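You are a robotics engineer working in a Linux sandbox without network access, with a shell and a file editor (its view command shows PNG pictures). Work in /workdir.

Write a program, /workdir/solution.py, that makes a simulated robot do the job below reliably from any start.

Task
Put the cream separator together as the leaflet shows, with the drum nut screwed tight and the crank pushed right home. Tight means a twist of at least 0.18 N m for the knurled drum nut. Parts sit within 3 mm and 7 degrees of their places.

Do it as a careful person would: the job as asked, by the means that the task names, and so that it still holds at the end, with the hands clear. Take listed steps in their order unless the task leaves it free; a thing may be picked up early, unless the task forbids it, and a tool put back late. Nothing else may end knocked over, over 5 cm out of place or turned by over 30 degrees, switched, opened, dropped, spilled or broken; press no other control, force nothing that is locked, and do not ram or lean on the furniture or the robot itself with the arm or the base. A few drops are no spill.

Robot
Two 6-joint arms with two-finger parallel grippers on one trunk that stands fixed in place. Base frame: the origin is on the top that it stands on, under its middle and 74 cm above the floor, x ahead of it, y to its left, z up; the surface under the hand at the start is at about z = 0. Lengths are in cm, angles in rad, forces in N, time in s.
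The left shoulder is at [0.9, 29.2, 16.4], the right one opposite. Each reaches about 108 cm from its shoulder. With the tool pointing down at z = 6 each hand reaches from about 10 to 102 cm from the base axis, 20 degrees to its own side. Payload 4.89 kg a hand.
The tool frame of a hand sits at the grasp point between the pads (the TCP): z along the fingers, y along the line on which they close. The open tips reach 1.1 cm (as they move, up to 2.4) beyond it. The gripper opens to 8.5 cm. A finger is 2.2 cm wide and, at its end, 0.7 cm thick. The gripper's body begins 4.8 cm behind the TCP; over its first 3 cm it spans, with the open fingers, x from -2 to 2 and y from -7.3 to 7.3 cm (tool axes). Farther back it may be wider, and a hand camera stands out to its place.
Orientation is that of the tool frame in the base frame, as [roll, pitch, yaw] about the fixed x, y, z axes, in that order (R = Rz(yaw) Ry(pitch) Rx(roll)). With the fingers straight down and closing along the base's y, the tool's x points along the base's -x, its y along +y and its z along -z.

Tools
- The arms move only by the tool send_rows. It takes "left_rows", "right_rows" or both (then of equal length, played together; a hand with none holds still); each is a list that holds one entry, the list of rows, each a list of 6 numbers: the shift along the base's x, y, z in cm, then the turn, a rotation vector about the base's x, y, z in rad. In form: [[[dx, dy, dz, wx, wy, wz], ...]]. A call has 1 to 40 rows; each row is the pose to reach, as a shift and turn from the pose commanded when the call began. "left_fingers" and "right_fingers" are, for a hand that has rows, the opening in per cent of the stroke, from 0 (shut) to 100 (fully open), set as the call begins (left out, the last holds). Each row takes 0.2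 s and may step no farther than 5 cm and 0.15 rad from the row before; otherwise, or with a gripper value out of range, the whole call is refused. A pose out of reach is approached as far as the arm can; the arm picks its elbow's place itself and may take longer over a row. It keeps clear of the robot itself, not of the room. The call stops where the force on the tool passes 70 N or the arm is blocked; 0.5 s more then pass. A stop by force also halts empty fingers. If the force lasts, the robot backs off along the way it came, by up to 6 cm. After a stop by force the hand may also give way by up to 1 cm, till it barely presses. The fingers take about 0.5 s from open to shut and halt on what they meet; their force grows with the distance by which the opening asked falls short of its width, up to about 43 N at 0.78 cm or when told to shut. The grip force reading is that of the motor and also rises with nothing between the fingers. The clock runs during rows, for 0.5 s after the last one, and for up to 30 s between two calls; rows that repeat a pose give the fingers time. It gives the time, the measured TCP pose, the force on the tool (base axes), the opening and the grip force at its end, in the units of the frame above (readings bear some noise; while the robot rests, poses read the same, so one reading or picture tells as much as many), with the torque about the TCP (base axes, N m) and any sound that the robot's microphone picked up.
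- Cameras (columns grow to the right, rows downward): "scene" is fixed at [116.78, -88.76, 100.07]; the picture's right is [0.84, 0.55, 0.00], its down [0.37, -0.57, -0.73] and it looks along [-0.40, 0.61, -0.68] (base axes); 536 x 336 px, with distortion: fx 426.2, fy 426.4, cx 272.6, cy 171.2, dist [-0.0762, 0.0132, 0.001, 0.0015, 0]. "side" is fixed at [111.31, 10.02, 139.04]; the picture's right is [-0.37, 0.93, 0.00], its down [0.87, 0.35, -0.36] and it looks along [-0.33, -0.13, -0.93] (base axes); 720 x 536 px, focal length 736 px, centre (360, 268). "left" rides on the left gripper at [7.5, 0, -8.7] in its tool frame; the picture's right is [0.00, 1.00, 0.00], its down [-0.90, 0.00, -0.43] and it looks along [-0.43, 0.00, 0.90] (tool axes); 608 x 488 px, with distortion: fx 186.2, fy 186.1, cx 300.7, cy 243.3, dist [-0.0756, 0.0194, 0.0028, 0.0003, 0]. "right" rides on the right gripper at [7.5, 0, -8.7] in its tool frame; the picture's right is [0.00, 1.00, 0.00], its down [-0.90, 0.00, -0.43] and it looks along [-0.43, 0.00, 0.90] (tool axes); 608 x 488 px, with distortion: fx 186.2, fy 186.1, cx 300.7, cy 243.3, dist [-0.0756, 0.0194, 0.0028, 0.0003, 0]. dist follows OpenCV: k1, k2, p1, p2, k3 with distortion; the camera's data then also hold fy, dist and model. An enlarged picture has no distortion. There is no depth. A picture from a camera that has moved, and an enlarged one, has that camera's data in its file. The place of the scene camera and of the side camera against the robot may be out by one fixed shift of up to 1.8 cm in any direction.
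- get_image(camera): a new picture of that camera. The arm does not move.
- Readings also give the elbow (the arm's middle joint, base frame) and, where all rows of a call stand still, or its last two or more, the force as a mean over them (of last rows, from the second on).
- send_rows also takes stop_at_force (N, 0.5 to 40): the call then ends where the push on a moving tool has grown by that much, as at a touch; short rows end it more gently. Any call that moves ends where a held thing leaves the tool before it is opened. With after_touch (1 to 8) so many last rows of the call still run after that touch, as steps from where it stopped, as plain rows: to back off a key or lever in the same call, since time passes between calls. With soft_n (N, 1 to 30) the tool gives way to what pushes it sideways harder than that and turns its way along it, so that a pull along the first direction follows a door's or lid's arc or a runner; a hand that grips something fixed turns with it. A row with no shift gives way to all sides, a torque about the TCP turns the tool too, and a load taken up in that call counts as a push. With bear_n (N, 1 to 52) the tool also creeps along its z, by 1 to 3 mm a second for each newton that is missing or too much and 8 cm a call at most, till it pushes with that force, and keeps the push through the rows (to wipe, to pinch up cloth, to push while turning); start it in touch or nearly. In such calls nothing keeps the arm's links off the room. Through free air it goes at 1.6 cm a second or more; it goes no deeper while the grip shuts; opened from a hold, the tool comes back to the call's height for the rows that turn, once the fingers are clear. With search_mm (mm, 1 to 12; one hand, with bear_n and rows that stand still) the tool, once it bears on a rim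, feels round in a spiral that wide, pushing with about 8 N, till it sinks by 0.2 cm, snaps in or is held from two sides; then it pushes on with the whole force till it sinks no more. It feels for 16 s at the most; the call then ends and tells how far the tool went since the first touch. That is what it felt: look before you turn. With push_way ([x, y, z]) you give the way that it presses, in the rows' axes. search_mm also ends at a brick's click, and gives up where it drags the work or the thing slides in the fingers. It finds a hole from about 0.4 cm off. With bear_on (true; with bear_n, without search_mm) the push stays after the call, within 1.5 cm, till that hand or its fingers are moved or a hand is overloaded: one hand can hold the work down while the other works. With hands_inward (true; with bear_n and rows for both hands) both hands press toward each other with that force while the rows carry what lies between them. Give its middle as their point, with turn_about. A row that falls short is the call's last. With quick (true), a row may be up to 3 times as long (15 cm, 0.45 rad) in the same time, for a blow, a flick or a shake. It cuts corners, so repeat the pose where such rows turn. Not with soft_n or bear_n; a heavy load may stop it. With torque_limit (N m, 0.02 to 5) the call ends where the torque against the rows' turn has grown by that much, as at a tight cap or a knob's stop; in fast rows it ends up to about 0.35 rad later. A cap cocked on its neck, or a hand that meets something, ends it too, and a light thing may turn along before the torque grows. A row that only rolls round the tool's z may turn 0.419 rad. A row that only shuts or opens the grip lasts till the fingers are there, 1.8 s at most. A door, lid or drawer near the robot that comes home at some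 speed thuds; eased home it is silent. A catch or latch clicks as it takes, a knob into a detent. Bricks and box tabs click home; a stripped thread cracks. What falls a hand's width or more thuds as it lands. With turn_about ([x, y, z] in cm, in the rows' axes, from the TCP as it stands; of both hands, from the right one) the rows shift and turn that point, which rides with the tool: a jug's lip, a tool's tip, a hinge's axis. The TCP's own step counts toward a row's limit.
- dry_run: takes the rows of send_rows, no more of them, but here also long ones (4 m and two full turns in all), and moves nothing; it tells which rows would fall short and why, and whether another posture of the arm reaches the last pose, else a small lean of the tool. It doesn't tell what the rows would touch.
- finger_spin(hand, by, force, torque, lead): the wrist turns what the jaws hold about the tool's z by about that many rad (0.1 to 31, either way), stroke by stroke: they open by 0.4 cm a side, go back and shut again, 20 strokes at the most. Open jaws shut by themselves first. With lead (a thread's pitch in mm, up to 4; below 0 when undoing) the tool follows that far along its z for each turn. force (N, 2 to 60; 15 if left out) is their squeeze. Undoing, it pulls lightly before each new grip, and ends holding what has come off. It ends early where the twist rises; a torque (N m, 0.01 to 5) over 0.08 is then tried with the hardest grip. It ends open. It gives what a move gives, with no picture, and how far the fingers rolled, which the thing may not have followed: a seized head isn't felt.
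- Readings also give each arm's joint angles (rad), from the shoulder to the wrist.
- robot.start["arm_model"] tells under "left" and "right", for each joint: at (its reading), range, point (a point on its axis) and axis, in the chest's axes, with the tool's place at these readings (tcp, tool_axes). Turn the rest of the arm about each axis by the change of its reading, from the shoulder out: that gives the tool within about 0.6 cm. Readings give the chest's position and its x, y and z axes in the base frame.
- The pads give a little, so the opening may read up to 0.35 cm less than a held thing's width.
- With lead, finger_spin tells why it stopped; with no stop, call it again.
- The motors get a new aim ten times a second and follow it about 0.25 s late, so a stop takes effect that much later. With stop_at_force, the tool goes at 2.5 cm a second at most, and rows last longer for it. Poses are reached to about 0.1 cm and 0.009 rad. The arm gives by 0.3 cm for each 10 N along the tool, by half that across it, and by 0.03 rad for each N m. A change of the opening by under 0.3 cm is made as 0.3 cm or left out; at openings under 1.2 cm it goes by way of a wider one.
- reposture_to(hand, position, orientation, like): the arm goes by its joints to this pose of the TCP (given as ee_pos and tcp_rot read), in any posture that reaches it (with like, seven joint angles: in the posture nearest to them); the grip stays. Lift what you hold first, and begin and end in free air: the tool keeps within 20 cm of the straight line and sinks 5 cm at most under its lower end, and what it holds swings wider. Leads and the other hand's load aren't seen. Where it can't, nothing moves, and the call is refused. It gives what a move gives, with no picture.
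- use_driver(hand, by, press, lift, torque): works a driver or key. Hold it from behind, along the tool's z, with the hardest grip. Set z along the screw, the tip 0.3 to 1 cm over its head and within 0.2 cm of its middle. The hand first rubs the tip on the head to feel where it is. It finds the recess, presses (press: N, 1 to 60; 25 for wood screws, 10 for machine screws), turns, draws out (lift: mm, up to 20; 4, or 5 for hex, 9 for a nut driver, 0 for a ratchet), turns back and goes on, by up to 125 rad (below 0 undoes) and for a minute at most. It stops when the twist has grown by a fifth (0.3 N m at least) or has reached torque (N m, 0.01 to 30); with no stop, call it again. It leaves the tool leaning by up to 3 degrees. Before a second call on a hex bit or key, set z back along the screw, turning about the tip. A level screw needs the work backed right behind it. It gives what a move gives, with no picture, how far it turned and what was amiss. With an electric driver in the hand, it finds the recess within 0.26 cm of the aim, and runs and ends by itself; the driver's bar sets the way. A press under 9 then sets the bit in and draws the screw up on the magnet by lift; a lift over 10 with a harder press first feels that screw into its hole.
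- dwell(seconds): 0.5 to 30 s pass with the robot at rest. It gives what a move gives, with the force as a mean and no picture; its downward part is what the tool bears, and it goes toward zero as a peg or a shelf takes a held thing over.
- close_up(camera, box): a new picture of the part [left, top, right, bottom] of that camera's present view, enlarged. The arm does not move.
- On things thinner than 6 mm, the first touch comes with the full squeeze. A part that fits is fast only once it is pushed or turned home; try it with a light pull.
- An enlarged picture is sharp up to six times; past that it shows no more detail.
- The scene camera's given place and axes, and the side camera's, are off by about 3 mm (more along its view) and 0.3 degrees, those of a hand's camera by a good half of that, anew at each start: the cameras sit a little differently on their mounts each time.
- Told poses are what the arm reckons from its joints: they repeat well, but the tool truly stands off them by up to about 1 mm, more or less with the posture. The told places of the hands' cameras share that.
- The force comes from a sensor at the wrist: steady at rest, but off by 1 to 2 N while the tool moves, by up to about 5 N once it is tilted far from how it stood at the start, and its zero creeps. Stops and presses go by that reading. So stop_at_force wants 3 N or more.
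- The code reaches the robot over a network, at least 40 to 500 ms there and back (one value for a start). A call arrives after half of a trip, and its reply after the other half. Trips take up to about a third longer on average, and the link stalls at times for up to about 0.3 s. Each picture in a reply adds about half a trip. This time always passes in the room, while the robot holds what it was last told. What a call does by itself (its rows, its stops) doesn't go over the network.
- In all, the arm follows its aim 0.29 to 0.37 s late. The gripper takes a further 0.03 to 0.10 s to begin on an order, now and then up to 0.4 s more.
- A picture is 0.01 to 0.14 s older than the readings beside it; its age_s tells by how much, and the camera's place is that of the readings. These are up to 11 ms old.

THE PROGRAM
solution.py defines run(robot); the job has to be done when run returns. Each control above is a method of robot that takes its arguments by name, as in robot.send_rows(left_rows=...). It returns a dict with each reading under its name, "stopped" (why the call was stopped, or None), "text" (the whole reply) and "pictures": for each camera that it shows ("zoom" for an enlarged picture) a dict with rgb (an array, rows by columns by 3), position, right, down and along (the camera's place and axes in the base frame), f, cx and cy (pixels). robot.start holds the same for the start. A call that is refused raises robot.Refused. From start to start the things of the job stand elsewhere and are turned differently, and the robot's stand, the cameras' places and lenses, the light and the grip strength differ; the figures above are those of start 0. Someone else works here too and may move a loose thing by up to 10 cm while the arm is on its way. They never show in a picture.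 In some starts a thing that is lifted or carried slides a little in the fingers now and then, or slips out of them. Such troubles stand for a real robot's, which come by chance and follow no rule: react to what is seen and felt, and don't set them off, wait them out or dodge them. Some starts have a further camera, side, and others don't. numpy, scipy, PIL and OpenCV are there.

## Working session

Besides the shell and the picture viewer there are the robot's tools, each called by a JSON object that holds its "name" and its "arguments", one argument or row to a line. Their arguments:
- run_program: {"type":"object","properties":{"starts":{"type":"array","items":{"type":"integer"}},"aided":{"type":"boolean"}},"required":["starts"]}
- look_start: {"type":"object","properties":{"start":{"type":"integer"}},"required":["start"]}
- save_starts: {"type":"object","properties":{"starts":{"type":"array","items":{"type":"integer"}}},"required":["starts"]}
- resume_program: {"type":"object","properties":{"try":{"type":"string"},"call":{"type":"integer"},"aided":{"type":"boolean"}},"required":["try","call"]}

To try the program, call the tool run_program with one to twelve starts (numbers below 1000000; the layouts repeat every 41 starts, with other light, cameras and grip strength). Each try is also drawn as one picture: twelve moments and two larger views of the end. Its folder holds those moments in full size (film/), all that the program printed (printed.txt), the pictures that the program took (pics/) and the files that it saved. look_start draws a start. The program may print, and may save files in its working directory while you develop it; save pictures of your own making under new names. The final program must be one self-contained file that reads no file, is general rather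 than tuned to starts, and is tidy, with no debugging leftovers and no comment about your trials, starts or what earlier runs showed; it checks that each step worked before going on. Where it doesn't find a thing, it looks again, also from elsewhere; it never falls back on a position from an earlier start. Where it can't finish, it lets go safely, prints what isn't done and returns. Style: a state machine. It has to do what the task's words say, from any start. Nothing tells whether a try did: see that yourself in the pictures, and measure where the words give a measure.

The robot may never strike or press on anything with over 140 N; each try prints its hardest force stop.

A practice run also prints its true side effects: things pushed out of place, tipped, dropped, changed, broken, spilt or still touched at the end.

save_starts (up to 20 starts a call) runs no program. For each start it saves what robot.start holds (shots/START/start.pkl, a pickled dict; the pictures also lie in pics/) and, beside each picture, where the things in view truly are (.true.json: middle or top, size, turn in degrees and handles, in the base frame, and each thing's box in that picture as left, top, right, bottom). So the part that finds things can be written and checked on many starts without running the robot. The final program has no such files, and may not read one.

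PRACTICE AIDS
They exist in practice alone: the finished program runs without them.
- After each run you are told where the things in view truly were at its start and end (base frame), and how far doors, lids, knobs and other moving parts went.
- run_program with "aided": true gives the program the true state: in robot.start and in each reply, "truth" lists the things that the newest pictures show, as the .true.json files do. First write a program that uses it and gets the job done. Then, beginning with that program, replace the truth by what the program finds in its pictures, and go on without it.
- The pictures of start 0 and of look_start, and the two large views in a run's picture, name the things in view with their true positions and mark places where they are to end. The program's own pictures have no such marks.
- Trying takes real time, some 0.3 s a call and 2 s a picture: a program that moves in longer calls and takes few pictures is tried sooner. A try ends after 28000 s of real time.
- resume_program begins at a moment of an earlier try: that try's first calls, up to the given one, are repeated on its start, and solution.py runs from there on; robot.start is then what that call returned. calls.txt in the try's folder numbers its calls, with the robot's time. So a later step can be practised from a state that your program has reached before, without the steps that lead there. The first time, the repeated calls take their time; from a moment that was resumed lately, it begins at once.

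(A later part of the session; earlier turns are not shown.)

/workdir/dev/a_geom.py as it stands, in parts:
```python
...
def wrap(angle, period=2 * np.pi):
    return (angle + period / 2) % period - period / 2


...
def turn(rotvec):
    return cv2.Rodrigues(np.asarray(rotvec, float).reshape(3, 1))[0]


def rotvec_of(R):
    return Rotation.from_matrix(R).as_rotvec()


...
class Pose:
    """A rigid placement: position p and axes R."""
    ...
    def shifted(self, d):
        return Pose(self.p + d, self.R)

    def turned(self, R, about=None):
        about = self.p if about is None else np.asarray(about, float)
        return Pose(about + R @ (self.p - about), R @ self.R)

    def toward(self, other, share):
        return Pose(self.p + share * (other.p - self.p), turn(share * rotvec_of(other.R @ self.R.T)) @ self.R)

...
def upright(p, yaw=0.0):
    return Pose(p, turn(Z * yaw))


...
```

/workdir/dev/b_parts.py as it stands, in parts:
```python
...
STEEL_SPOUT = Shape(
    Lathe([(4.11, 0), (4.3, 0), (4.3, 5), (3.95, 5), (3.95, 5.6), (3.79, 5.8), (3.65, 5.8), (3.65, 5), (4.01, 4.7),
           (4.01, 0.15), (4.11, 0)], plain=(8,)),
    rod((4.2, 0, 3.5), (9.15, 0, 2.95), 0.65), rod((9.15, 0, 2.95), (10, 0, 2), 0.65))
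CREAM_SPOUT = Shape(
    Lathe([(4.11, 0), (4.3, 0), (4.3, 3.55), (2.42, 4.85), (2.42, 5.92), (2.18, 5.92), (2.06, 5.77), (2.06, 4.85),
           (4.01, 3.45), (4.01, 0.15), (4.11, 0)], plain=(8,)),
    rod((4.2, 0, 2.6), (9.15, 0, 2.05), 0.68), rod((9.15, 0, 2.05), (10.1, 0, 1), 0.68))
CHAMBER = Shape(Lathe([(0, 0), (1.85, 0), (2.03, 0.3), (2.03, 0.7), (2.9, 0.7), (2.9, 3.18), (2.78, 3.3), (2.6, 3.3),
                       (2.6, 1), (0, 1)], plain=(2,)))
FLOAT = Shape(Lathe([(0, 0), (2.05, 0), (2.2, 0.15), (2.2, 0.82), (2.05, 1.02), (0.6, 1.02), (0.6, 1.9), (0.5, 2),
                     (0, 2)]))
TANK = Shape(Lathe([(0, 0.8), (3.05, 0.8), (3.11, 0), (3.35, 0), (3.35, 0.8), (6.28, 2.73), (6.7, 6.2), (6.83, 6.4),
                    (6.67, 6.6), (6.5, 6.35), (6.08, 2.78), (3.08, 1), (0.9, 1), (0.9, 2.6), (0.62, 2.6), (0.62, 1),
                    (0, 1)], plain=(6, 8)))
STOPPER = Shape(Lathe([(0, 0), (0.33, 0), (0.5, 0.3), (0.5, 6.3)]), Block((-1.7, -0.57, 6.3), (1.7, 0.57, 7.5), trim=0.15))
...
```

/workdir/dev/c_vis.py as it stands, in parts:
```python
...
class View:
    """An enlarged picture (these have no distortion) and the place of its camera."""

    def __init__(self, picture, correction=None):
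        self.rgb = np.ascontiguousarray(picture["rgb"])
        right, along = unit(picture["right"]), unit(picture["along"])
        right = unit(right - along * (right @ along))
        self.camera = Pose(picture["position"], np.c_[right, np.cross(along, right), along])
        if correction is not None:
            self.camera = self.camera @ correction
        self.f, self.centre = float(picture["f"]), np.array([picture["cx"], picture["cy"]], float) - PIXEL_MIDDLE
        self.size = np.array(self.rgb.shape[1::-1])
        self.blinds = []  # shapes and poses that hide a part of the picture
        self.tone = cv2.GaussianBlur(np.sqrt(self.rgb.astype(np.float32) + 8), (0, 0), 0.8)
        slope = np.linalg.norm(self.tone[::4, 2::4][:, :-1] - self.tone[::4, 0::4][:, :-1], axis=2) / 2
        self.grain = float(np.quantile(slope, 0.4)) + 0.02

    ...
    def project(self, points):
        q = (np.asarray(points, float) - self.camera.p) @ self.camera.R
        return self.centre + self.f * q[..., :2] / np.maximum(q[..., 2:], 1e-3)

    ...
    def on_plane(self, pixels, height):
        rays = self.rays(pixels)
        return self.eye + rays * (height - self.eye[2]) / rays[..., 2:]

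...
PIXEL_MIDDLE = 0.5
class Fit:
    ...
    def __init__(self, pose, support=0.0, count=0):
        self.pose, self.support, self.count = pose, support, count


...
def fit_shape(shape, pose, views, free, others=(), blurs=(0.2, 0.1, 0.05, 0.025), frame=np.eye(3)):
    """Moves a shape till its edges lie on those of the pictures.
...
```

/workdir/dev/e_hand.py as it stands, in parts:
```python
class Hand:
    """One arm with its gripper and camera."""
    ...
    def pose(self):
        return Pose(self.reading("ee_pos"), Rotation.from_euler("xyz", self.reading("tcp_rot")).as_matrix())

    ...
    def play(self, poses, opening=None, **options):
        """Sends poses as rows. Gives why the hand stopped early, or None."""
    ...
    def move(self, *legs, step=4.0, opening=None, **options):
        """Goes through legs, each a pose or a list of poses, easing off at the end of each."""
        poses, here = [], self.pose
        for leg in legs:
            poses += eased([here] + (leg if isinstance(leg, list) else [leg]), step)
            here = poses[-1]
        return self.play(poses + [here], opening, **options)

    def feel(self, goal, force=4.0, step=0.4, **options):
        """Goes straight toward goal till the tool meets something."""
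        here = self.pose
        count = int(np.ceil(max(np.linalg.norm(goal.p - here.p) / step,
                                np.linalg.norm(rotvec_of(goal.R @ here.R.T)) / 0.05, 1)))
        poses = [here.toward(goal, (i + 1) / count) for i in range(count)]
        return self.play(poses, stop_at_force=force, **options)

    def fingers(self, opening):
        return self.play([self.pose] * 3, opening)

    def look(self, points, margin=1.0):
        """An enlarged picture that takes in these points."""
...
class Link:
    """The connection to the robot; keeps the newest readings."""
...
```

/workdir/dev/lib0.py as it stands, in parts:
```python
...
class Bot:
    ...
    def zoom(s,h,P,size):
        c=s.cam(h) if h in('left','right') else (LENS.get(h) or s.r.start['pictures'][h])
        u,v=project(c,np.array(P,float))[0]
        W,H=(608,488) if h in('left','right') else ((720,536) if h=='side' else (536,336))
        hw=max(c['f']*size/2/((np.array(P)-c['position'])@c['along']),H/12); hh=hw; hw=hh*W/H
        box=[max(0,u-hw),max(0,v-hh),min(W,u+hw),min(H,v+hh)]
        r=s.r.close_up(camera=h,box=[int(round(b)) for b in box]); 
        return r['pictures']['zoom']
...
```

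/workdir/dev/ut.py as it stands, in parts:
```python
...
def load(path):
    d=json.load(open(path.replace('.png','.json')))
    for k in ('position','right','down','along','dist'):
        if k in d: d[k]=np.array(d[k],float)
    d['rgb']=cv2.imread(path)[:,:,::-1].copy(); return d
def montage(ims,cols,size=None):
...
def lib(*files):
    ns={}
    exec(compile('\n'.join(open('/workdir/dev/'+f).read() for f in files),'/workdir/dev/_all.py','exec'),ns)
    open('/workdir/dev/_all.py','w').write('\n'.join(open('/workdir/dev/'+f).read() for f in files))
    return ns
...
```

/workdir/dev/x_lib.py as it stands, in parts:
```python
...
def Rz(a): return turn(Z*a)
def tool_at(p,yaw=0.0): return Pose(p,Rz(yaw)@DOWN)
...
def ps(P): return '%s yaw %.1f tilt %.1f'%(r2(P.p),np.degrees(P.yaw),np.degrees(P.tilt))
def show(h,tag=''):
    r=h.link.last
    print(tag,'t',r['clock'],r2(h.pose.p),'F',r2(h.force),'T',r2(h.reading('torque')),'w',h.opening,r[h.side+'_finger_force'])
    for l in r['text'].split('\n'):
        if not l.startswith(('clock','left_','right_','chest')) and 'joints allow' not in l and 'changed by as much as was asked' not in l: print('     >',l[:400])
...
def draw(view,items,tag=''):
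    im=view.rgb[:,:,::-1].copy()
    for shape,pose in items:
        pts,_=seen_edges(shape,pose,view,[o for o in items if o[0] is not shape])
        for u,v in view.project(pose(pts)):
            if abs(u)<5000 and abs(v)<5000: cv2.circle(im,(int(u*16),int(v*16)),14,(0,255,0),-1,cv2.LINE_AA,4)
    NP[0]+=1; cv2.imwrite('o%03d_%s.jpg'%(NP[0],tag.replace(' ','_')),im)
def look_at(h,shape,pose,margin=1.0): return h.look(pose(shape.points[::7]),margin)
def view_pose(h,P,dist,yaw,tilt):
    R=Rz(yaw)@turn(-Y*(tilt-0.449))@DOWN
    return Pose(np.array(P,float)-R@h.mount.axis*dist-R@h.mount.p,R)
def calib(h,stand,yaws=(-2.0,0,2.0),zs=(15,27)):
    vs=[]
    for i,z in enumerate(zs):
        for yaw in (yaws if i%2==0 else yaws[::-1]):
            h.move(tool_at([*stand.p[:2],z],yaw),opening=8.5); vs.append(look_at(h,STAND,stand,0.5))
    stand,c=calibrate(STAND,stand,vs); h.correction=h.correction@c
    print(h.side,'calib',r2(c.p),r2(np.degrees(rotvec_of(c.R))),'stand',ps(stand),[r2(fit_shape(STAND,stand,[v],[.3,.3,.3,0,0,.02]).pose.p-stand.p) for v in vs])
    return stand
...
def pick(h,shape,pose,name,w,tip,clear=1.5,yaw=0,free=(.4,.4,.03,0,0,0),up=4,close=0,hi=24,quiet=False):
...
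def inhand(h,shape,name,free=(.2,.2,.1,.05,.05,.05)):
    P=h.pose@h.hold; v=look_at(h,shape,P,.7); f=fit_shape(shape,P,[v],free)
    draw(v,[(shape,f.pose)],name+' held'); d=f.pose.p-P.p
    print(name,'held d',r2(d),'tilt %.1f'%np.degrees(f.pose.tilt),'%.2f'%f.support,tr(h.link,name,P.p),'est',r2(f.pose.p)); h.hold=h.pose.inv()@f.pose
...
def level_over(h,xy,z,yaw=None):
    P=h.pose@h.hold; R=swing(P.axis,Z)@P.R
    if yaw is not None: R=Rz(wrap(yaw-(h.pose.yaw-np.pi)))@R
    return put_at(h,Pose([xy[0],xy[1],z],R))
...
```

View /workdir/pics/m.png

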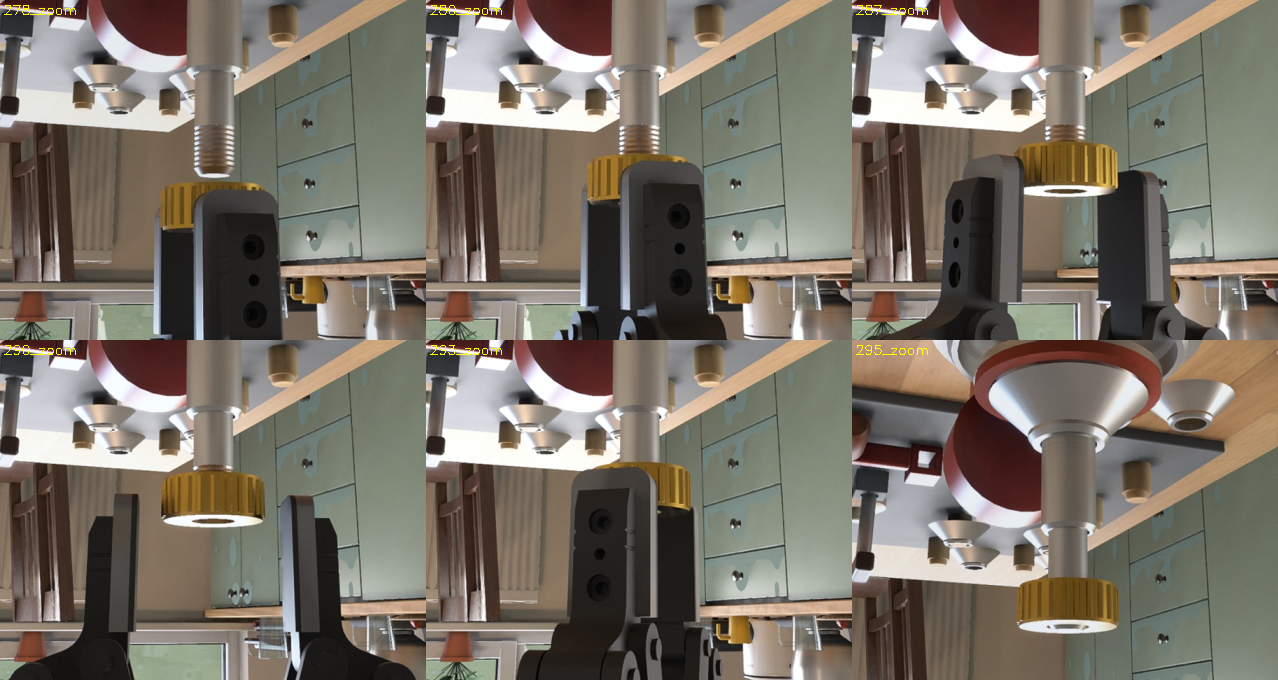

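```bash
cd /workdir; diff <(cut -d' ' -f1,2,4 runs/018_start0/calls.txt) <(head -219 runs/020_start0/calls.txt | cut -d' ' -f1,2,4) | head; python3 -c "
import cv2
i=cv2.imread('runs/020_start0/film.png'); print(i.shape); cv2.imwrite('pics/m.png',cv2.resize(i,None,fx=.7,fy=.7,interpolation=cv2.INTER_AREA))"
```

```text
148,219c148,219
< 148 261.7 send_rows
< 149 261.9 close_up
< 150 263.4 send_rows
< 151 268.4 send_rows
< 152 270.0 send_rows
< 153 272.0 send_rows
< 154 272.2 close_up
< 155 276.6 send_rows
< 156 276.8 close_up
(1000, 1280, 3)
```

View /workdir/pics/m.png

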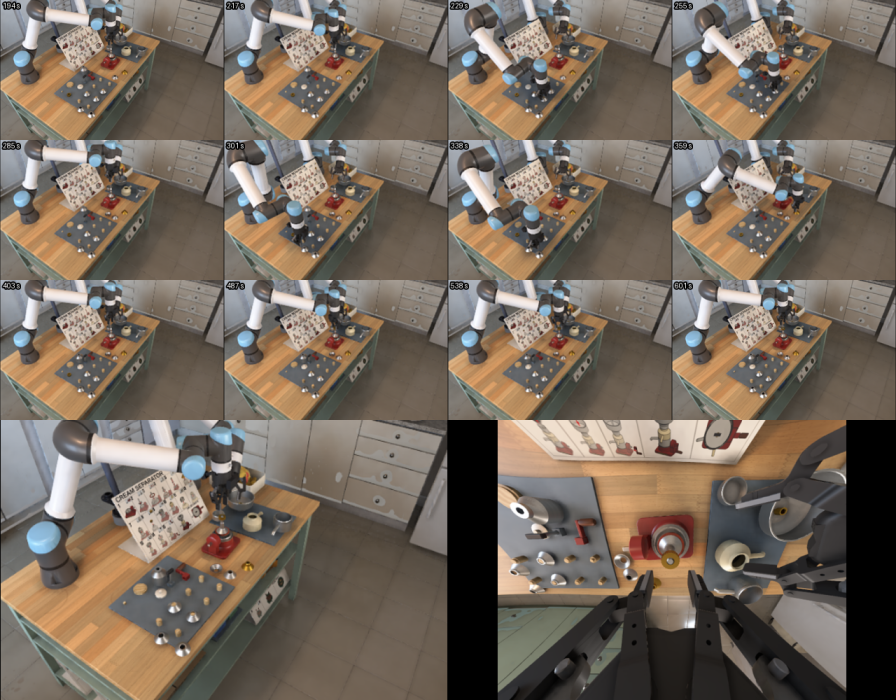

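```bash
cd /workdir/dev
cat > e15.py <<'EOF'
def run(robot):
    link=Link(robot); R,L=Hand(link,'right'),Hand(link,'left')
    R.correction=Pose([-0.048,0.05,0],turn([0.00482,-0.00025,-0.00012])); S=np.array([50.38,10.19,0]); a=np.radians(-86.3)
    R.move(tool_at([45,-30,32]))
    L.move(tool_at([*S[:2],27])); stand=calib(L,upright(S,a)); print('STATE',stand.p.tolist(),stand.yaw,L.correction.p.tolist(),rotvec_of(L.correction.R).tolist()); SL=stand.p
    R.move(view_pose(R,S+Z*14,30,1.3,1.25))
    F=(.2,.2,.1,.05,.05,.05)
    def job(h,shape,name,P,w,tip,z0,z1,yaw,dyaw=0,clear=1.5,open_by=1.4):
        o=R if h is L else L
        P=pick(h,shape,P,name,w,tip,up=4,free=(.6,.6,.2,0,0,.2),yaw=yaw,clear=clear,hi=max(z0+8,24))
        if dyaw is None: dyaw=wrap(tgt-P.yaw); print('dyaw',dyaw)
        h.move(h.pose.shifted(Z*(z0+1-4))); G=level_over(h,SL,z0+1).turned(Rz(dyaw),SL); M=h.pose.toward(G,.5); h.move([M,G])
        inhand(h,shape,name,F); h.move(level_over(h,SL,z0)); o.look([S+Z*z0],6)
        h.feel(level_over(h,SL,z1),step=.3); show(h,'down'); print(ps(h.pose@h.hold))
        h.play([h.pose]*8,bear_n=15); show(h,'press'); print(ps(h.pose@h.hold))
        P=h.pose@h.hold; h.move(h.pose.shifted(Z*.2)); h.fingers(min(w+open_by,8.5)); h.move(h.pose.shifted(Z*7)); v=look_at(o,shape,P); f=fit_shape(shape,P,[v],F); draw(v,[(shape,f.pose)],name+' done'); print('placed',ps(f.pose),f.support)
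    tgt=a+np.radians(195); job(L,STEEL_SPOUT,'steel',upright([66.9,35.5,.8],np.radians(-87)),7.9,5.1,7.2,5,1.4,None)
    tgt=a+np.radians(280); job(L,CREAM_SPOUT,'cream',upright([55,28.4,.8],np.radians(92)),4.84,4.95,12,10,-.8,None)
    job(L,CHAMBER,'chamber',upright([38.8,24.6,.8]),5.8,1.6,17,15,0)
    L.move(tool_at([50,30,36])); L.move(view_pose(L,S+Z*20,30,-1.2,1.2))
    R.move(tool_at([47,-25,32])); SL=S
    job(R,FLOAT,'milk float',upright([47.5,-27.5,.8]),1.2,1.15,19.6,15.5,0,open_by=.5)
    R.move(tool_at([50,-15,34])); R.move(view_pose(R,S+Z*20,32,1.3,1.2)); L.move(tool_at([45,35,36])); SL=stand.p
    job(L,TANK,'tank',upright([42.3,38.5,.8]),1.8,1.3,19.6,17,0)
    L.move(tool_at([50,30,42])); L.move(view_pose(L,S+Z*22,32,-1.2,1.1))
    R.move(tool_at([47,-22,36])); SL=S
    job(R,STOPPER,'milk stopper',upright([47.8,-21.8,.8],np.pi/2),3.4,6.4,22,17,0)
    R.move(tool_at([50,-15,40]))
EOF
./mk.sh a_geom.py b_parts.py c_vis.py d_arm.py e_hand.py x_lib.py e15.py
```

```text
(no output)
```

{"name": "run_program", "arguments": {
  "starts": [0],
  "aided": true
}}

```text
start 0: the program ran to its end; ended at 250 s after 128 calls; force stops 0; side effects: none; picture: runs/021_start0/film.png
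truly, at the start (base frame, cm): separator stand middle [50.5, 7.9, 5.2], turned -86.0 degrees; drum bottom middle [29.4, -34.7, 4.9], turned 5.0 degrees; drum seal middle [39.4, -30.2, 1.9], turned 90.0 degrees; milk distributor middle [39.4, -21.8, 3.1], turned 90.0 degrees; cone disc middle [69.4, -41.7, 1.3], turned -25.0 degrees; cone disc middle [64.6, -30.2, 2.5], turned 90.0 degrees; cone disc middle [64.6, -21.8, 2.5], turned 90.0 degrees; cone disc middle [63.3, -3.6, 0.8], turned 178.0 degrees; cone disc middle [60.8, -42.4, 1.6], turned 70.0 degrees; cone disc middle [56.2, -30.2, 2.5], turned 90.0 degrees; cone disc middle [56.2, -21.8, 2.5], turned 90.0 degrees; brass cone middle [66.8, 5.6, 1.1], turned 143.0 degrees; drum hood middle [39.4, -13.4, 4.0], turned 90.0 degrees; milk float middle [47.5, -27.5, 1.8], turned -82.0 degrees; milk stopper middle [47.8, -21.8, 4.6], turned 90.0 degrees; separator crank middle [47.9, -13.5, 1.8], turned 90.0 degrees
truly, at the end (base frame, cm): separator stand middle [50.5, 7.9, 5.2], turned -86.0 degrees; drum bottom middle [29.4, -34.7, 4.9], turned 5.0 degrees; drum seal middle [39.4, -30.2, 1.9], turned 90.0 degrees; milk distributor middle [39.4, -21.8, 3.1], turned 90.0 degrees; cone disc middle [69.4, -41.7, 1.3], turned -25.0 degrees; cone disc middle [64.6, -30.2, 2.5], turned 90.0 degrees; cone disc middle [64.6, -21.8, 2.5], turned 90.0 degrees; cone disc middle [63.3, -3.6, 0.8], turned 178.0 degrees; cone disc middle [60.8, -42.4, 1.6], turned 70.0 degrees; cone disc middle [56.2, -30.2, 2.5], turned 90.0 degrees; cone disc middle [56.2, -21.8, 2.5], turned 90.0 degrees; brass cone middle [66.8, 5.6, 1.1], turned 143.0 degrees; drum hood middle [39.4, -13.4, 4.0], turned 90.0 degrees; milk float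 middle [47.5, -27.5, 1.8], turned -82.0 degrees; milk stopper middle [50.2, 10.3, 18.5], turned 90.0 degrees; separator crank middle [47.9, -13.5, 1.8], turned 90.0 degrees
06] yaw -167.2 tilt 0.2 0.5559499878587093
chamber seen [38.78, 24.54, 0.78] yaw 6.3 tilt 0.0 0.62 None
grip t 108.2 [38.77, 24.52, 4.31] F [0.33, -0.11, 1.02] T [-0.01, 0.06, 0.0] w 5.81 42.3
chamber held d [-0.01, 0.04, 0.0] tilt 0.3 0.71 None est [50.66, 10.33, 17.99]
down t 119.0 [50.57, 10.32, 18.51] F [0.1, -0.4, 0.8] T [0.04, 0.01, -0.01] w 5.81 42.4
[50.54, 10.36, 14.98] yaw 6.3 tilt 0.3
press t 121.5 [50.62, 10.32, 15.42] F [0.39, -0.3, 0.35] T [0.03, 0.04, 0.0] w 5.81 43.0
[50.59, 10.36, 11.89] yaw 6.3 tilt 0.3
placed [50.43, 10.27, 11.88] yaw 6.3 tilt 2.8 0.10474232858303327
milk float seen [47.49, -27.53, 0.79] yaw 0.0 tilt 0.0 0.60 ([47.5, -27.5, 1.8], -82.0, 0, [0.8, 2.8])
touch t 143.0 [47.56, -27.47, 6.2] F [-0.3, -0.1, 2.2] T [0.03, -0.03, 0.01] w 2.73 0.0
grip t 144.6 [47.48, -27.53, 6.2] F [0.05, 0.09, 0.35] T [-0.03, 0.03, -0.01] w 0.0 30.8
milk float held d [0.1, -0.11, 0.01] tilt 0.4 0.02 ([47.5, -27.5, 1.8], -82.0, 0, [0.8, 2.8]) est [50.53, 10.07, 20.67]
down t 158.0 [50.29, 10.31, 20.92] F [-0.1, 0.1, 0.2] T [-0.02, -0.01, 0.02] w 0.0 31.3
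[50.43, 10.16, 15.52] yaw 0.0 tilt 0.3
press t 160.5 [50.3, 10.32, 16.08] F [0.18, 0.05, 0.15] T [0.02, -0.07, 0.02] w 0.0 31.3
[50.44, 10.17, 10.68] yaw 0.0 tilt 0.3
placed [50.25, 10.52, 10.61] yaw 0.0 tilt 2.7 0.10962230987117821
tank seen [42.67, 38.34, 0.49] yaw 0.0 tilt 0.0 0.59 None
grip t 186.4 [42.64, 38.37, 4.29] F [0.19, -0.72, 2.23] T [-0.04, 0.03, 0.01] w 1.78 42.2
tank held d [-0.01, 0.09, 0.12] tilt 0.2 0.53 None est [50.58, 10.38, 20.64]
down t 198.4 [50.52, 10.26, 20.68] F [0.3, -0.5, -1.1] T [0.06, 0.05, 0.01] w 1.78 42.8
[50.55, 10.33, 17.0] yaw 0.1 tilt 0.2
press t 200.9 [50.55, 10.26, 17.2] F [0.2, -0.05, 0.63] T [0.03, 0.1, 0.01] w 1.78 42.7
[50.58, 10.33, 13.52] yaw 0.1 tilt 0.2
placed [50.4, 10.62, 13.52] yaw 0.3 tilt 0.5 0.4049756193797284
milk stopper seen [48.09, -21.77, 0.21] yaw 90.0 tilt 0.0 0.41 ([47.8, -21.8, 4.6], 90.0, 0, [0.8, 8.3])
grip t 225.1 [48.13, -21.77, 8.89] F [0.08, -0.04, 0.37] T [0.02, 0.02, 0.03] w 3.39 42.6
milk stopper held d [-0.02, -0.06, -0.09] tilt 1.9 0.55 ([50.1, 10.2, 27.4], 90.0, 0, [23.6, 31.2]) est [50.38, 10.13, 22.93]
down t 238.8 [50.19, 10.2, 25.74] F [0.2, -0.1, 0.6] T [0.01, 0.05, 0.03] w 3.39 43.5
[50.41, 10.17, 16.98] yaw 89.7 tilt 0.2
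press t 241.2 [50.3, 10.26, 22.75] F [-0.53, -0.68, 7.07] T [-0.11, 0.24, 0.04] w 3.39 42.8
[50.51, 10.22, 13.99] yaw 89.7 tilt 0.3
placed [50.6, 9.99, 14.09] yaw 92.1 tilt 4.5 0.38617888951355117
```

```bash
cd /workdir; head -20 runs/021_start0/printed.txt | cut -c1-200; python3 dev/ut.py pics/m.png 3 0.7 $(ls runs/021_start0/o0*.jpg | sed -n '1,6p')
```

```text
left calib [0.07, 0.01, -0.16] [0.14, -0.04, -0.04] stand [50.58, 10.32, -0.0] yaw -86.5 tilt 0.0 [[-0.02, 0.0, -0.05], [0.01, -0.02, 0.01], [-0.06, -0.01, 0.02], [0.01, 0.02, 0.02], [0.03, 0.0, 0.01]
STATE [50.584173191101165, 10.320528705771697, -0.0015439682770105056] -1.5093632997724744 [0.07125683432974128, 0.00885231565256767, -0.16195636019803278] [0.0024578280722447068, -0.00075778651395667
steel seen [66.96, 35.34, 1.14] yaw -87.8 tilt 0.0 0.62 None
grip t 47.0 [57.44, 20.67, 25.17] F [-0.06, -0.22, 0.79] T [0.06, 0.03, -0.02] w 0.0 34.8
dyaw -2.8535022299788135
steel held d [0.22, -0.19, -0.11] tilt 1.9 0.11 None est [67.43, 35.06, 9.37]
down t 58.2 [41.32, -3.97, 29.46] F [0.0, -0.2, 0.9] T [0.04, 0.01, 0.01] w 0.0 34.7
[50.41, 10.28, 4.94] yaw -86.2 tilt 0.5
press t 60.8 [41.25, -3.91, 26.07] F [0.27, 0.18, 2.93] T [0.0, 0.03, 0.0] w 0.0 34.8
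[50.43, 10.31, 1.57] yaw -86.2 tilt 0.2
placed [50.35, 10.35, 1.62] yaw -85.2 tilt 2.3 0.06812226019983265
cream seen [54.97, 28.46, 0.97] yaw 92.4 tilt 0.0 0.74 None
grip t 77.9 [54.95, 28.42, 8.05] F [-0.1, -0.21, 1.43] T [0.04, -0.01, -0.01] w 4.87 42.4
dyaw 1.7675705773873558
cream held d [0.1, 0.01, 0.02] tilt 0.2 0.69 None est [50.67, 10.35, 13.01]
down t 90.5 [50.52, 10.37, 17.01] F [0.0, -0.3, 0.0] T [0.05, 0.0, 0.0] w 4.87 42.3
[50.6, 10.36, 9.96] yaw -165.8 tilt 0.2
press t 92.9 [50.53, 10.38, 13.27] F [0.27, -0.3, -0.13] T [-0.04, 0.06, 0.01] w 4.87 42.6
[50.6, 10.36, 6.21] yaw -165.8 tilt 0.3
placed [50.25, 9.78, 6.06] yaw -167.2 tilt 0.2 0.5559499878587093
```

View /workdir/pics/m.png

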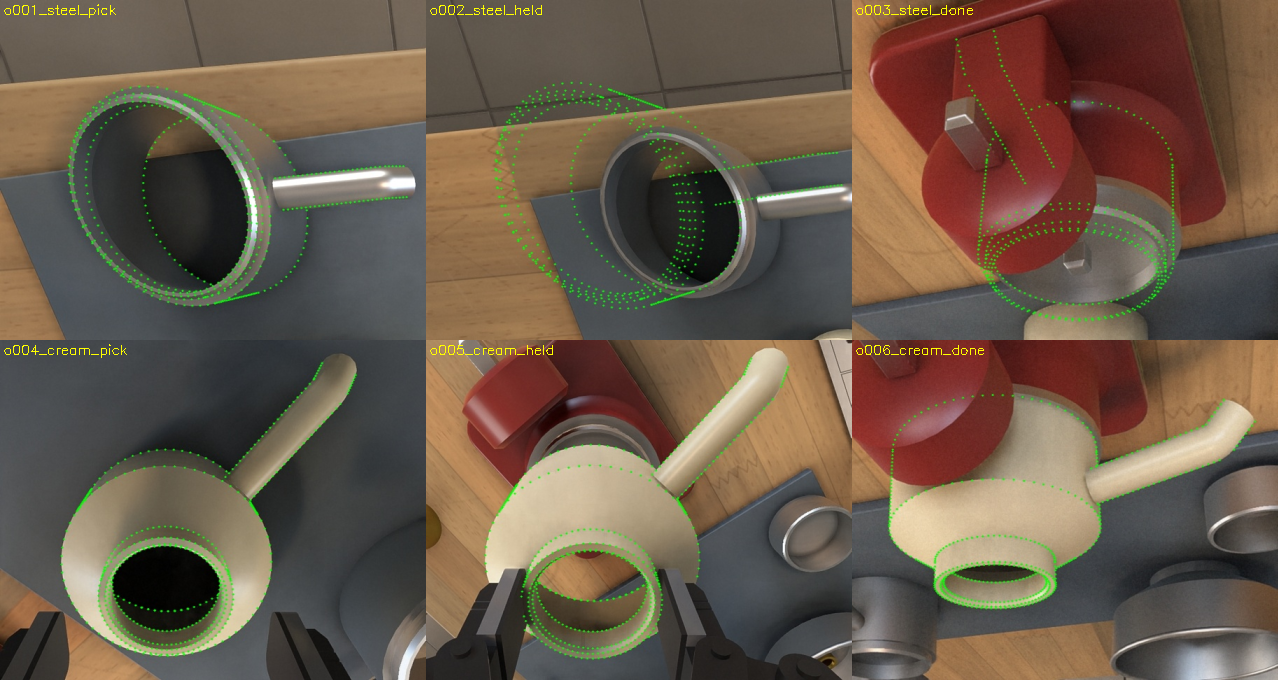

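```bash
cd /workdir; stat -c '%y %n' runs/021_start0/solution.py runs/021_start0/film.png runs/021_start0/pics/*zoom.png | sed -n '1,3p;$p'; python3 - <<'EOF'
import json,glob,numpy as np,pickle
from collections import defaultdict
D=defaultdict(list); E=defaultdict(list)
for n in range(40):
    T={}
    for f in glob.glob(f'shots/{n}/pics/*.true.json'):
        for t in json.load(open(f))['things']: T[(t['name'],tuple(t['centre']))]=t
    seal=[t for t in T.values() if t['name']=='drum seal']
    for t in T.values():
        D[t['name']].append(t['centre'][:2]+[t['tilt']])
        if seal: E[t['name']].append(np.array(t['centre'][:2])-seal[0]['centre'][:2])
    s=pickle.load(open(f'shots/{n}/start.pkl','rb'))
    D['L'].append(s['left_ee_pos']); D['R'].append(s['right_ee_pos']); D['sealyaw'].append([seal[0]['yaw'] if seal else 90,0,0])
    D['f'].append([s['pictures']['left']['f'],s['pictures']['right']['f'],s['chest position'][2]])
for k,v in D.items():
    v=np.array(v); print(k,len(v),v.min(0),v.max(0), (np.round(np.min(E[k],0),1),np.round(np.max(E[k],0),1)) if k in E else '')
EOF
python3 - <<'EOF'
import json
for f in ['061_zoom','063_zoom']:
    print(json.load(open('/workdir/runs/015_start0/pics/%s.json'%f)))
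EOF
```

```text
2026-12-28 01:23:20.445228256 +0000 runs/021_start0/solution.py
1970-01-01 00:00:00.000000000 +0000 runs/021_start0/film.png
1970-01-01 00:00:00.000000000 +0000 runs/021_start0/pics/005_zoom.png
1970-01-01 00:00:00.000000000 +0000 runs/021_start0/pics/157_zoom.png
separator stand 40 [42.9 -4.1  0. ] [62.6 17.6  0. ] (array([ 8.2, 31.1]), array([18.2, 41.2]))
drum bottom 40 [ 22.  -47.9   0. ] [ 47.  -17.5 107. ] (array([-14. , -12.1]), array([2.2, 4.2]))
drum seal 40 [ 34.4 -40.2   0. ] [ 44.9 -20.2   0. ] (array([0., 0.]), array([0., 0.]))
milk distributor 40 [ 27.  -32.8   0. ] [ 47.9 -11.4   0. ] (array([-8.9, -4.2]), array([4.4, 9.3]))
cone disc 280 [ 45.1 -54.1   0. ] [75.3 30.6 25. ] (array([ 10.7, -14.3]), array([30.7, 50.8]))
brass cone 40 [ 51.2 -22.    0. ] [71.7 25.3 11. ] (array([15.4, 16.2]), array([27.4, 50.5]))
drum hood 40 [ 33.3 -23.4   0. ] [44.7 13.7 12. ] (array([-1.4, 16.8]), array([ 1.9, 36.7]))
milk float 40 [ 42.8 -40.2   0. ] [ 55. -19.   0.] (array([  7.3, -11.7]), array([10.6,  3.1]))
milk stopper 40 [ 41.3 -39.1   0. ] [75.2 -9.2 98. ] (array([  6.4, -13.9]), array([30.8, 18.2]))
separator crank 40 [ 42.9 -23.5  90. ] [53.9 -3.5 90. ] (array([ 7.6, 16.4]), array([ 9.1, 17.1]))
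L 40 [ 3.665e+01 -1.000e-02  2.721e+01] [60.53 19.94 36.45] 
R 40 [ 44.57 -49.32  27.04] [ 65.78 -19.96  37.12] 
sealyaw 40 [88.  0.  0.] [93.  0.  0.] 
f 40 [186.2  186.2   16.38] [186.2  186.2   16.43] 
{'position': [31.89, -30.3, 12.37], 'right': [0.0004, 1.0, 0.0058], 'down': [0.9032, -0.0028, 0.4293], 'along': [0.4293, 0.0051, -0.9031], 'f': 717.5, 'cx': 296.7, 'cy': 87.4, 'age_s': 0.022}
{'position': [32.3, -30.3, 12.37], 'right': [0.0002, 1.0, 0.0059], 'down': [0.9031, -0.0027, 0.4295], 'along': [0.4295, 0.0053, -0.903], 'f': 709.9, 'cx': 296.9, 'cy': 110.9, 'age_s': 0.041}
```

```bash
cd /workdir/dev; cat > e16.py <<'EOF'
def run(robot):
    link=Link(robot); R,L=Hand(link,'right'),Hand(link,'left')
    def shots(h,y):
        for x in (33.5,64):
            for dy in (-17.5,17.5):
                h.look([[x+a,y+dy+b,0] for a in (-15.5,15.5) for b in (-18,18)],0)
    L.move(tool_at([57,32,42]),opening=8.5); R.move(tool_at([57,-32,42]),opening=8.5)
    shots(R,-30); shots(L,30)
    R.move(tool_at([53,-8,42])); shots(R,-12)
    R.move(tool_at([57,-32,42])); L.move(tool_at([53,10,42])); shots(L,14)
EOF
./mk.sh a_geom.py b_parts.py c_vis.py d_arm.py e_hand.py x_lib.py e16.py
```

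```text
(no output)
```

{"name": "run_program", "arguments": {
  "starts": [0,20],
  "aided": true
}}

```text
start 0: the program ran to its end; ended at 19 s after 21 calls; force stops 0; side effects: none; picture: runs/022_start0/film.png
truly, at the start (base frame, cm): separator stand middle [50.5, 7.9, 5.2], turned -86.0 degrees; drum bottom middle [29.4, -34.7, 4.9], turned 5.0 degrees; drum seal middle [39.4, -30.2, 1.9], turned 90.0 degrees; milk distributor middle [39.4, -21.8, 3.1], turned 90.0 degrees; cone disc middle [69.4, -41.7, 1.3], turned -25.0 degrees; cone disc middle [64.6, -30.2, 2.5], turned 90.0 degrees; cone disc middle [64.6, -21.8, 2.5], turned 90.0 degrees; cone disc middle [63.3, -3.6, 0.8], turned 178.0 degrees; cone disc middle [60.8, -42.4, 1.6], turned 70.0 degrees; cone disc middle [56.2, -30.2, 2.5], turned 90.0 degrees; cone disc middle [56.2, -21.8, 2.5], turned 90.0 degrees; brass cone middle [66.8, 5.6, 1.1], turned 143.0 degrees; drum hood middle [39.4, -13.4, 4.0], turned 90.0 degrees; milk float middle [47.5, -27.5, 1.8], turned -82.0 degrees; milk stopper middle [47.8, -21.8, 4.6], turned 90.0 degrees; separator crank middle [47.9, -13.5, 1.8], turned 90.0 degrees
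truly, at the end (base frame, cm): separator stand middle [50.5, 7.9, 5.2], turned -86.0 degrees; drum bottom middle [29.4, -34.7, 4.9], turned 5.0 degrees; drum seal middle [39.4, -30.2, 1.9], turned 90.0 degrees; milk distributor middle [39.4, -21.8, 3.1], turned 90.0 degrees; cone disc middle [69.4, -41.7, 1.3], turned -25.0 degrees; cone disc middle [64.6, -30.2, 2.5], turned 90.0 degrees; cone disc middle [64.6, -21.8, 2.5], turned 90.0 degrees; cone disc middle [63.3, -3.6, 0.8], turned 178.0 degrees; cone disc middle [60.8, -42.4, 1.6], turned 70.0 degrees; cone disc middle [56.2, -30.2, 2.5], turned 90.0 degrees; cone disc middle [56.2, -21.8, 2.5], turned 90.0 degrees; brass cone middle [66.8, 5.6, 1.1], turned 143.0 degrees; drum hood middle [39.4, -13.4, 4.0], turned 90.0 degrees; milk float middle [47.5, -27.5, 1.8], turned -82.0 degrees; milk stopper middle [47.8, -21.8, 4.6], turned 90.0 degrees; separator crank middle [47.9, -13.5, 1.8], turned 90.0 degrees

start 20: the program ran to its end; ended at 18 s after 21 calls; force stops 0; side effects: none; picture: runs/022_start20/film.png
truly, at the start (base frame, cm): separator stand middle [54.8, 6.5, 5.2], turned 90.0 degrees; drum bottom middle [31.0, -31.6, 2.0], turned -160.0 degrees; drum seal middle [44.4, -25.2, 1.9], turned 90.0 degrees; milk distributor middle [44.4, -16.8, 3.1], turned 90.0 degrees; cone disc middle [74.3, -34.7, 1.5], turned -1.0 degrees; cone disc middle [69.6, -25.2, 2.5], turned 90.0 degrees; cone disc middle [69.6, -16.8, 2.5], turned 90.0 degrees; cone disc middle [67.0, 6.4, 0.8], turned 102.0 degrees; cone disc middle [61.2, -33.6, 2.5], turned 90.0 degrees; cone disc middle [61.2, -25.2, 2.5], turned 90.0 degrees; cone disc middle [61.2, -16.8, 2.5], turned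 90.0 degrees; brass cone middle [59.8, 22.7, 1.1], turned -86.0 degrees; drum hood middle [44.4, -8.4, 4.0], turned 90.0 degrees; milk float middle [52.8, -25.2, 1.8], turned 90.0 degrees; milk stopper middle [52.1, -39.1, 0.9], turned -103.0 degrees; separator crank middle [52.9, -8.5, 1.8], turned 90.0 degrees
truly, at the end (base frame, cm): separator stand middle [54.8, 6.5, 5.2], turned 90.0 degrees; drum bottom middle [31.0, -31.6, 2.0], turned -160.0 degrees; drum seal middle [44.4, -25.2, 1.9], turned 90.0 degrees; milk distributor middle [44.4, -16.8, 3.1], turned 90.0 degrees; cone disc middle [74.3, -34.7, 1.5], turned -1.0 degrees; cone disc middle [69.6, -25.2, 2.5], turned 90.0 degrees; cone disc middle [69.6, -16.8, 2.5], turned 90.0 degrees; cone disc middle [67.0, 6.4, 0.8], turned 102.0 degrees; cone disc middle [61.2, -33.6, 2.5], turned 90.0 degrees; cone disc middle [61.2, -25.2, 2.5], turned 90.0 degrees; cone disc middle [61.2, -16.8, 2.5], turned 90.0 degrees; brass cone middle [59.8, 22.7, 1.1], turned -86.0 degrees; drum hood middle [44.4, -8.4, 4.0], turned 90.0 degrees; milk float middle [52.8, -25.2, 1.8], turned 90.0 degrees; milk stopper middle [52.1, -39.1, 0.9], turned -103.0 degrees; separator crank middle [52.9, -8.5, 1.8], turned 90.0 degrees
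```

```bash
cd /workdir/dev; cat > f_find.py <<'EOF'


def mosaic(views, scale=14.0):
    """Joins pictures taken from one place into one that looks straight down, with scale pixels to the cm."""
    eye = views[0].eye
    corners = np.vstack([view.on_plane(view.size * [[0, 0], [0, 1], [1, 0], [1, 1]], 0) for view in views])
    low, high = np.maximum(corners.min(axis=0), eye - 42), np.minimum(corners.max(axis=0), eye + 42)
    size = ((high - low)[1::-1] * scale).astype(int)
    centre = (eye - low)[1::-1] * scale
    grid = np.stack(np.meshgrid(np.arange(size[0]), np.arange(size[1])), -1)
    ground = np.concatenate([low[:2] + grid[..., ::-1] / scale, np.zeros(grid.shape[:2] + (1,))], -1)
    total, weights = np.zeros(grid.shape[:2] + (3,), np.float32), np.zeros(grid.shape[:2], np.float32)
    for view in views:
        pixels = view.project(ground).astype(np.float32)
        weight = np.clip(np.minimum(pixels, view.size - 1 - pixels).min(axis=2), 0, 30).astype(np.float32) ** 2
        total += weight[..., None] * cv2.remap(view.rgb, pixels, None, cv2.INTER_CUBIC, borderMode=cv2.BORDER_REPLICATE)
        weights += weight
    rgb = (total / np.maximum(weights, 1e-6)[..., None]).astype(np.uint8)
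    cx, cy = centre + PIXEL_MIDDLE
    return View(dict(rgb=rgb, position=eye, right=Y, along=-Z, f=scale * eye[2], cx=cx, cy=cy), known=weights > 9)
EOF
python3 - <<'EOF'
import re
s=open('/workdir/dev/c_vis.py').read()
s=s.replace('def __init__(self, picture, correction=None):','def __init__(self, picture, correction=None, known=None):')
s=s.replace("""        self.blinds = []""","""        self.known = np.ones(self.rgb.shape[:2], bool) if known is None else known
        self.blinds = []""")
s=s.replace("""        slope = np.linalg.norm(self.tone[::4, 2::4][:, :-1] - self.tone[::4, 0::4][:, :-1], axis=2) / 2
        self.grain = float(np.quantile(slope, 0.4)) + 0.02""","""        slope = np.linalg.norm(self.tone[::4, 2::4] - self.tone[::4, :-2:4], axis=2) / 2
        self.grain = float(np.quantile(slope[self.known[::4, 2::4]], 0.4)) + 0.02""")
open('/workdir/dev/c_vis.py','w').write(s)
EOF
cat > t_mos.py <<'EOF'
import sys; sys.path.insert(0,'/workdir/dev')
from ut import *
globals().update(lib('a_geom.py','b_parts.py','c_vis.py','f_find.py'))
import time
ims=[]
for r in sys.argv[1:]:
    fs=sorted(glob.glob(f'/workdir/runs/{r}/pics/*zoom.png'))
    for k in range(4):
        vs=[View(load(f)) for f in fs[4*k:4*k+4]]; t=time.time(); m=mosaic(vs); print(time.time()-t,m.size,[round(v.f) for v in vs],m.grain)
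        ims.append(cv2.resize(m.rgb[:,:,::-1],None,fx=.55,fy=.55,interpolation=cv2.INTER_AREA))
cv2.imwrite('/workdir/pics/m.png',montage([ims[i] for i in (0,2,3,1)] if len(ims)==4 else ims,2))
EOF
python3 t_mos.py 022_start20
```

```text
0.5505948066711426 [1176  852] [483, 478, 719, 712] 0.057959530949592594
0.4455530643463135 [1176  853] [478, 483, 714, 719] 0.05551321849226952
0.48150062561035156 [1176  930] [472, 473, 725, 760] 0.059671562612056736
0.49395322799682617 [1176  927] [473, 472, 760, 730] 0.053562913537025456
```

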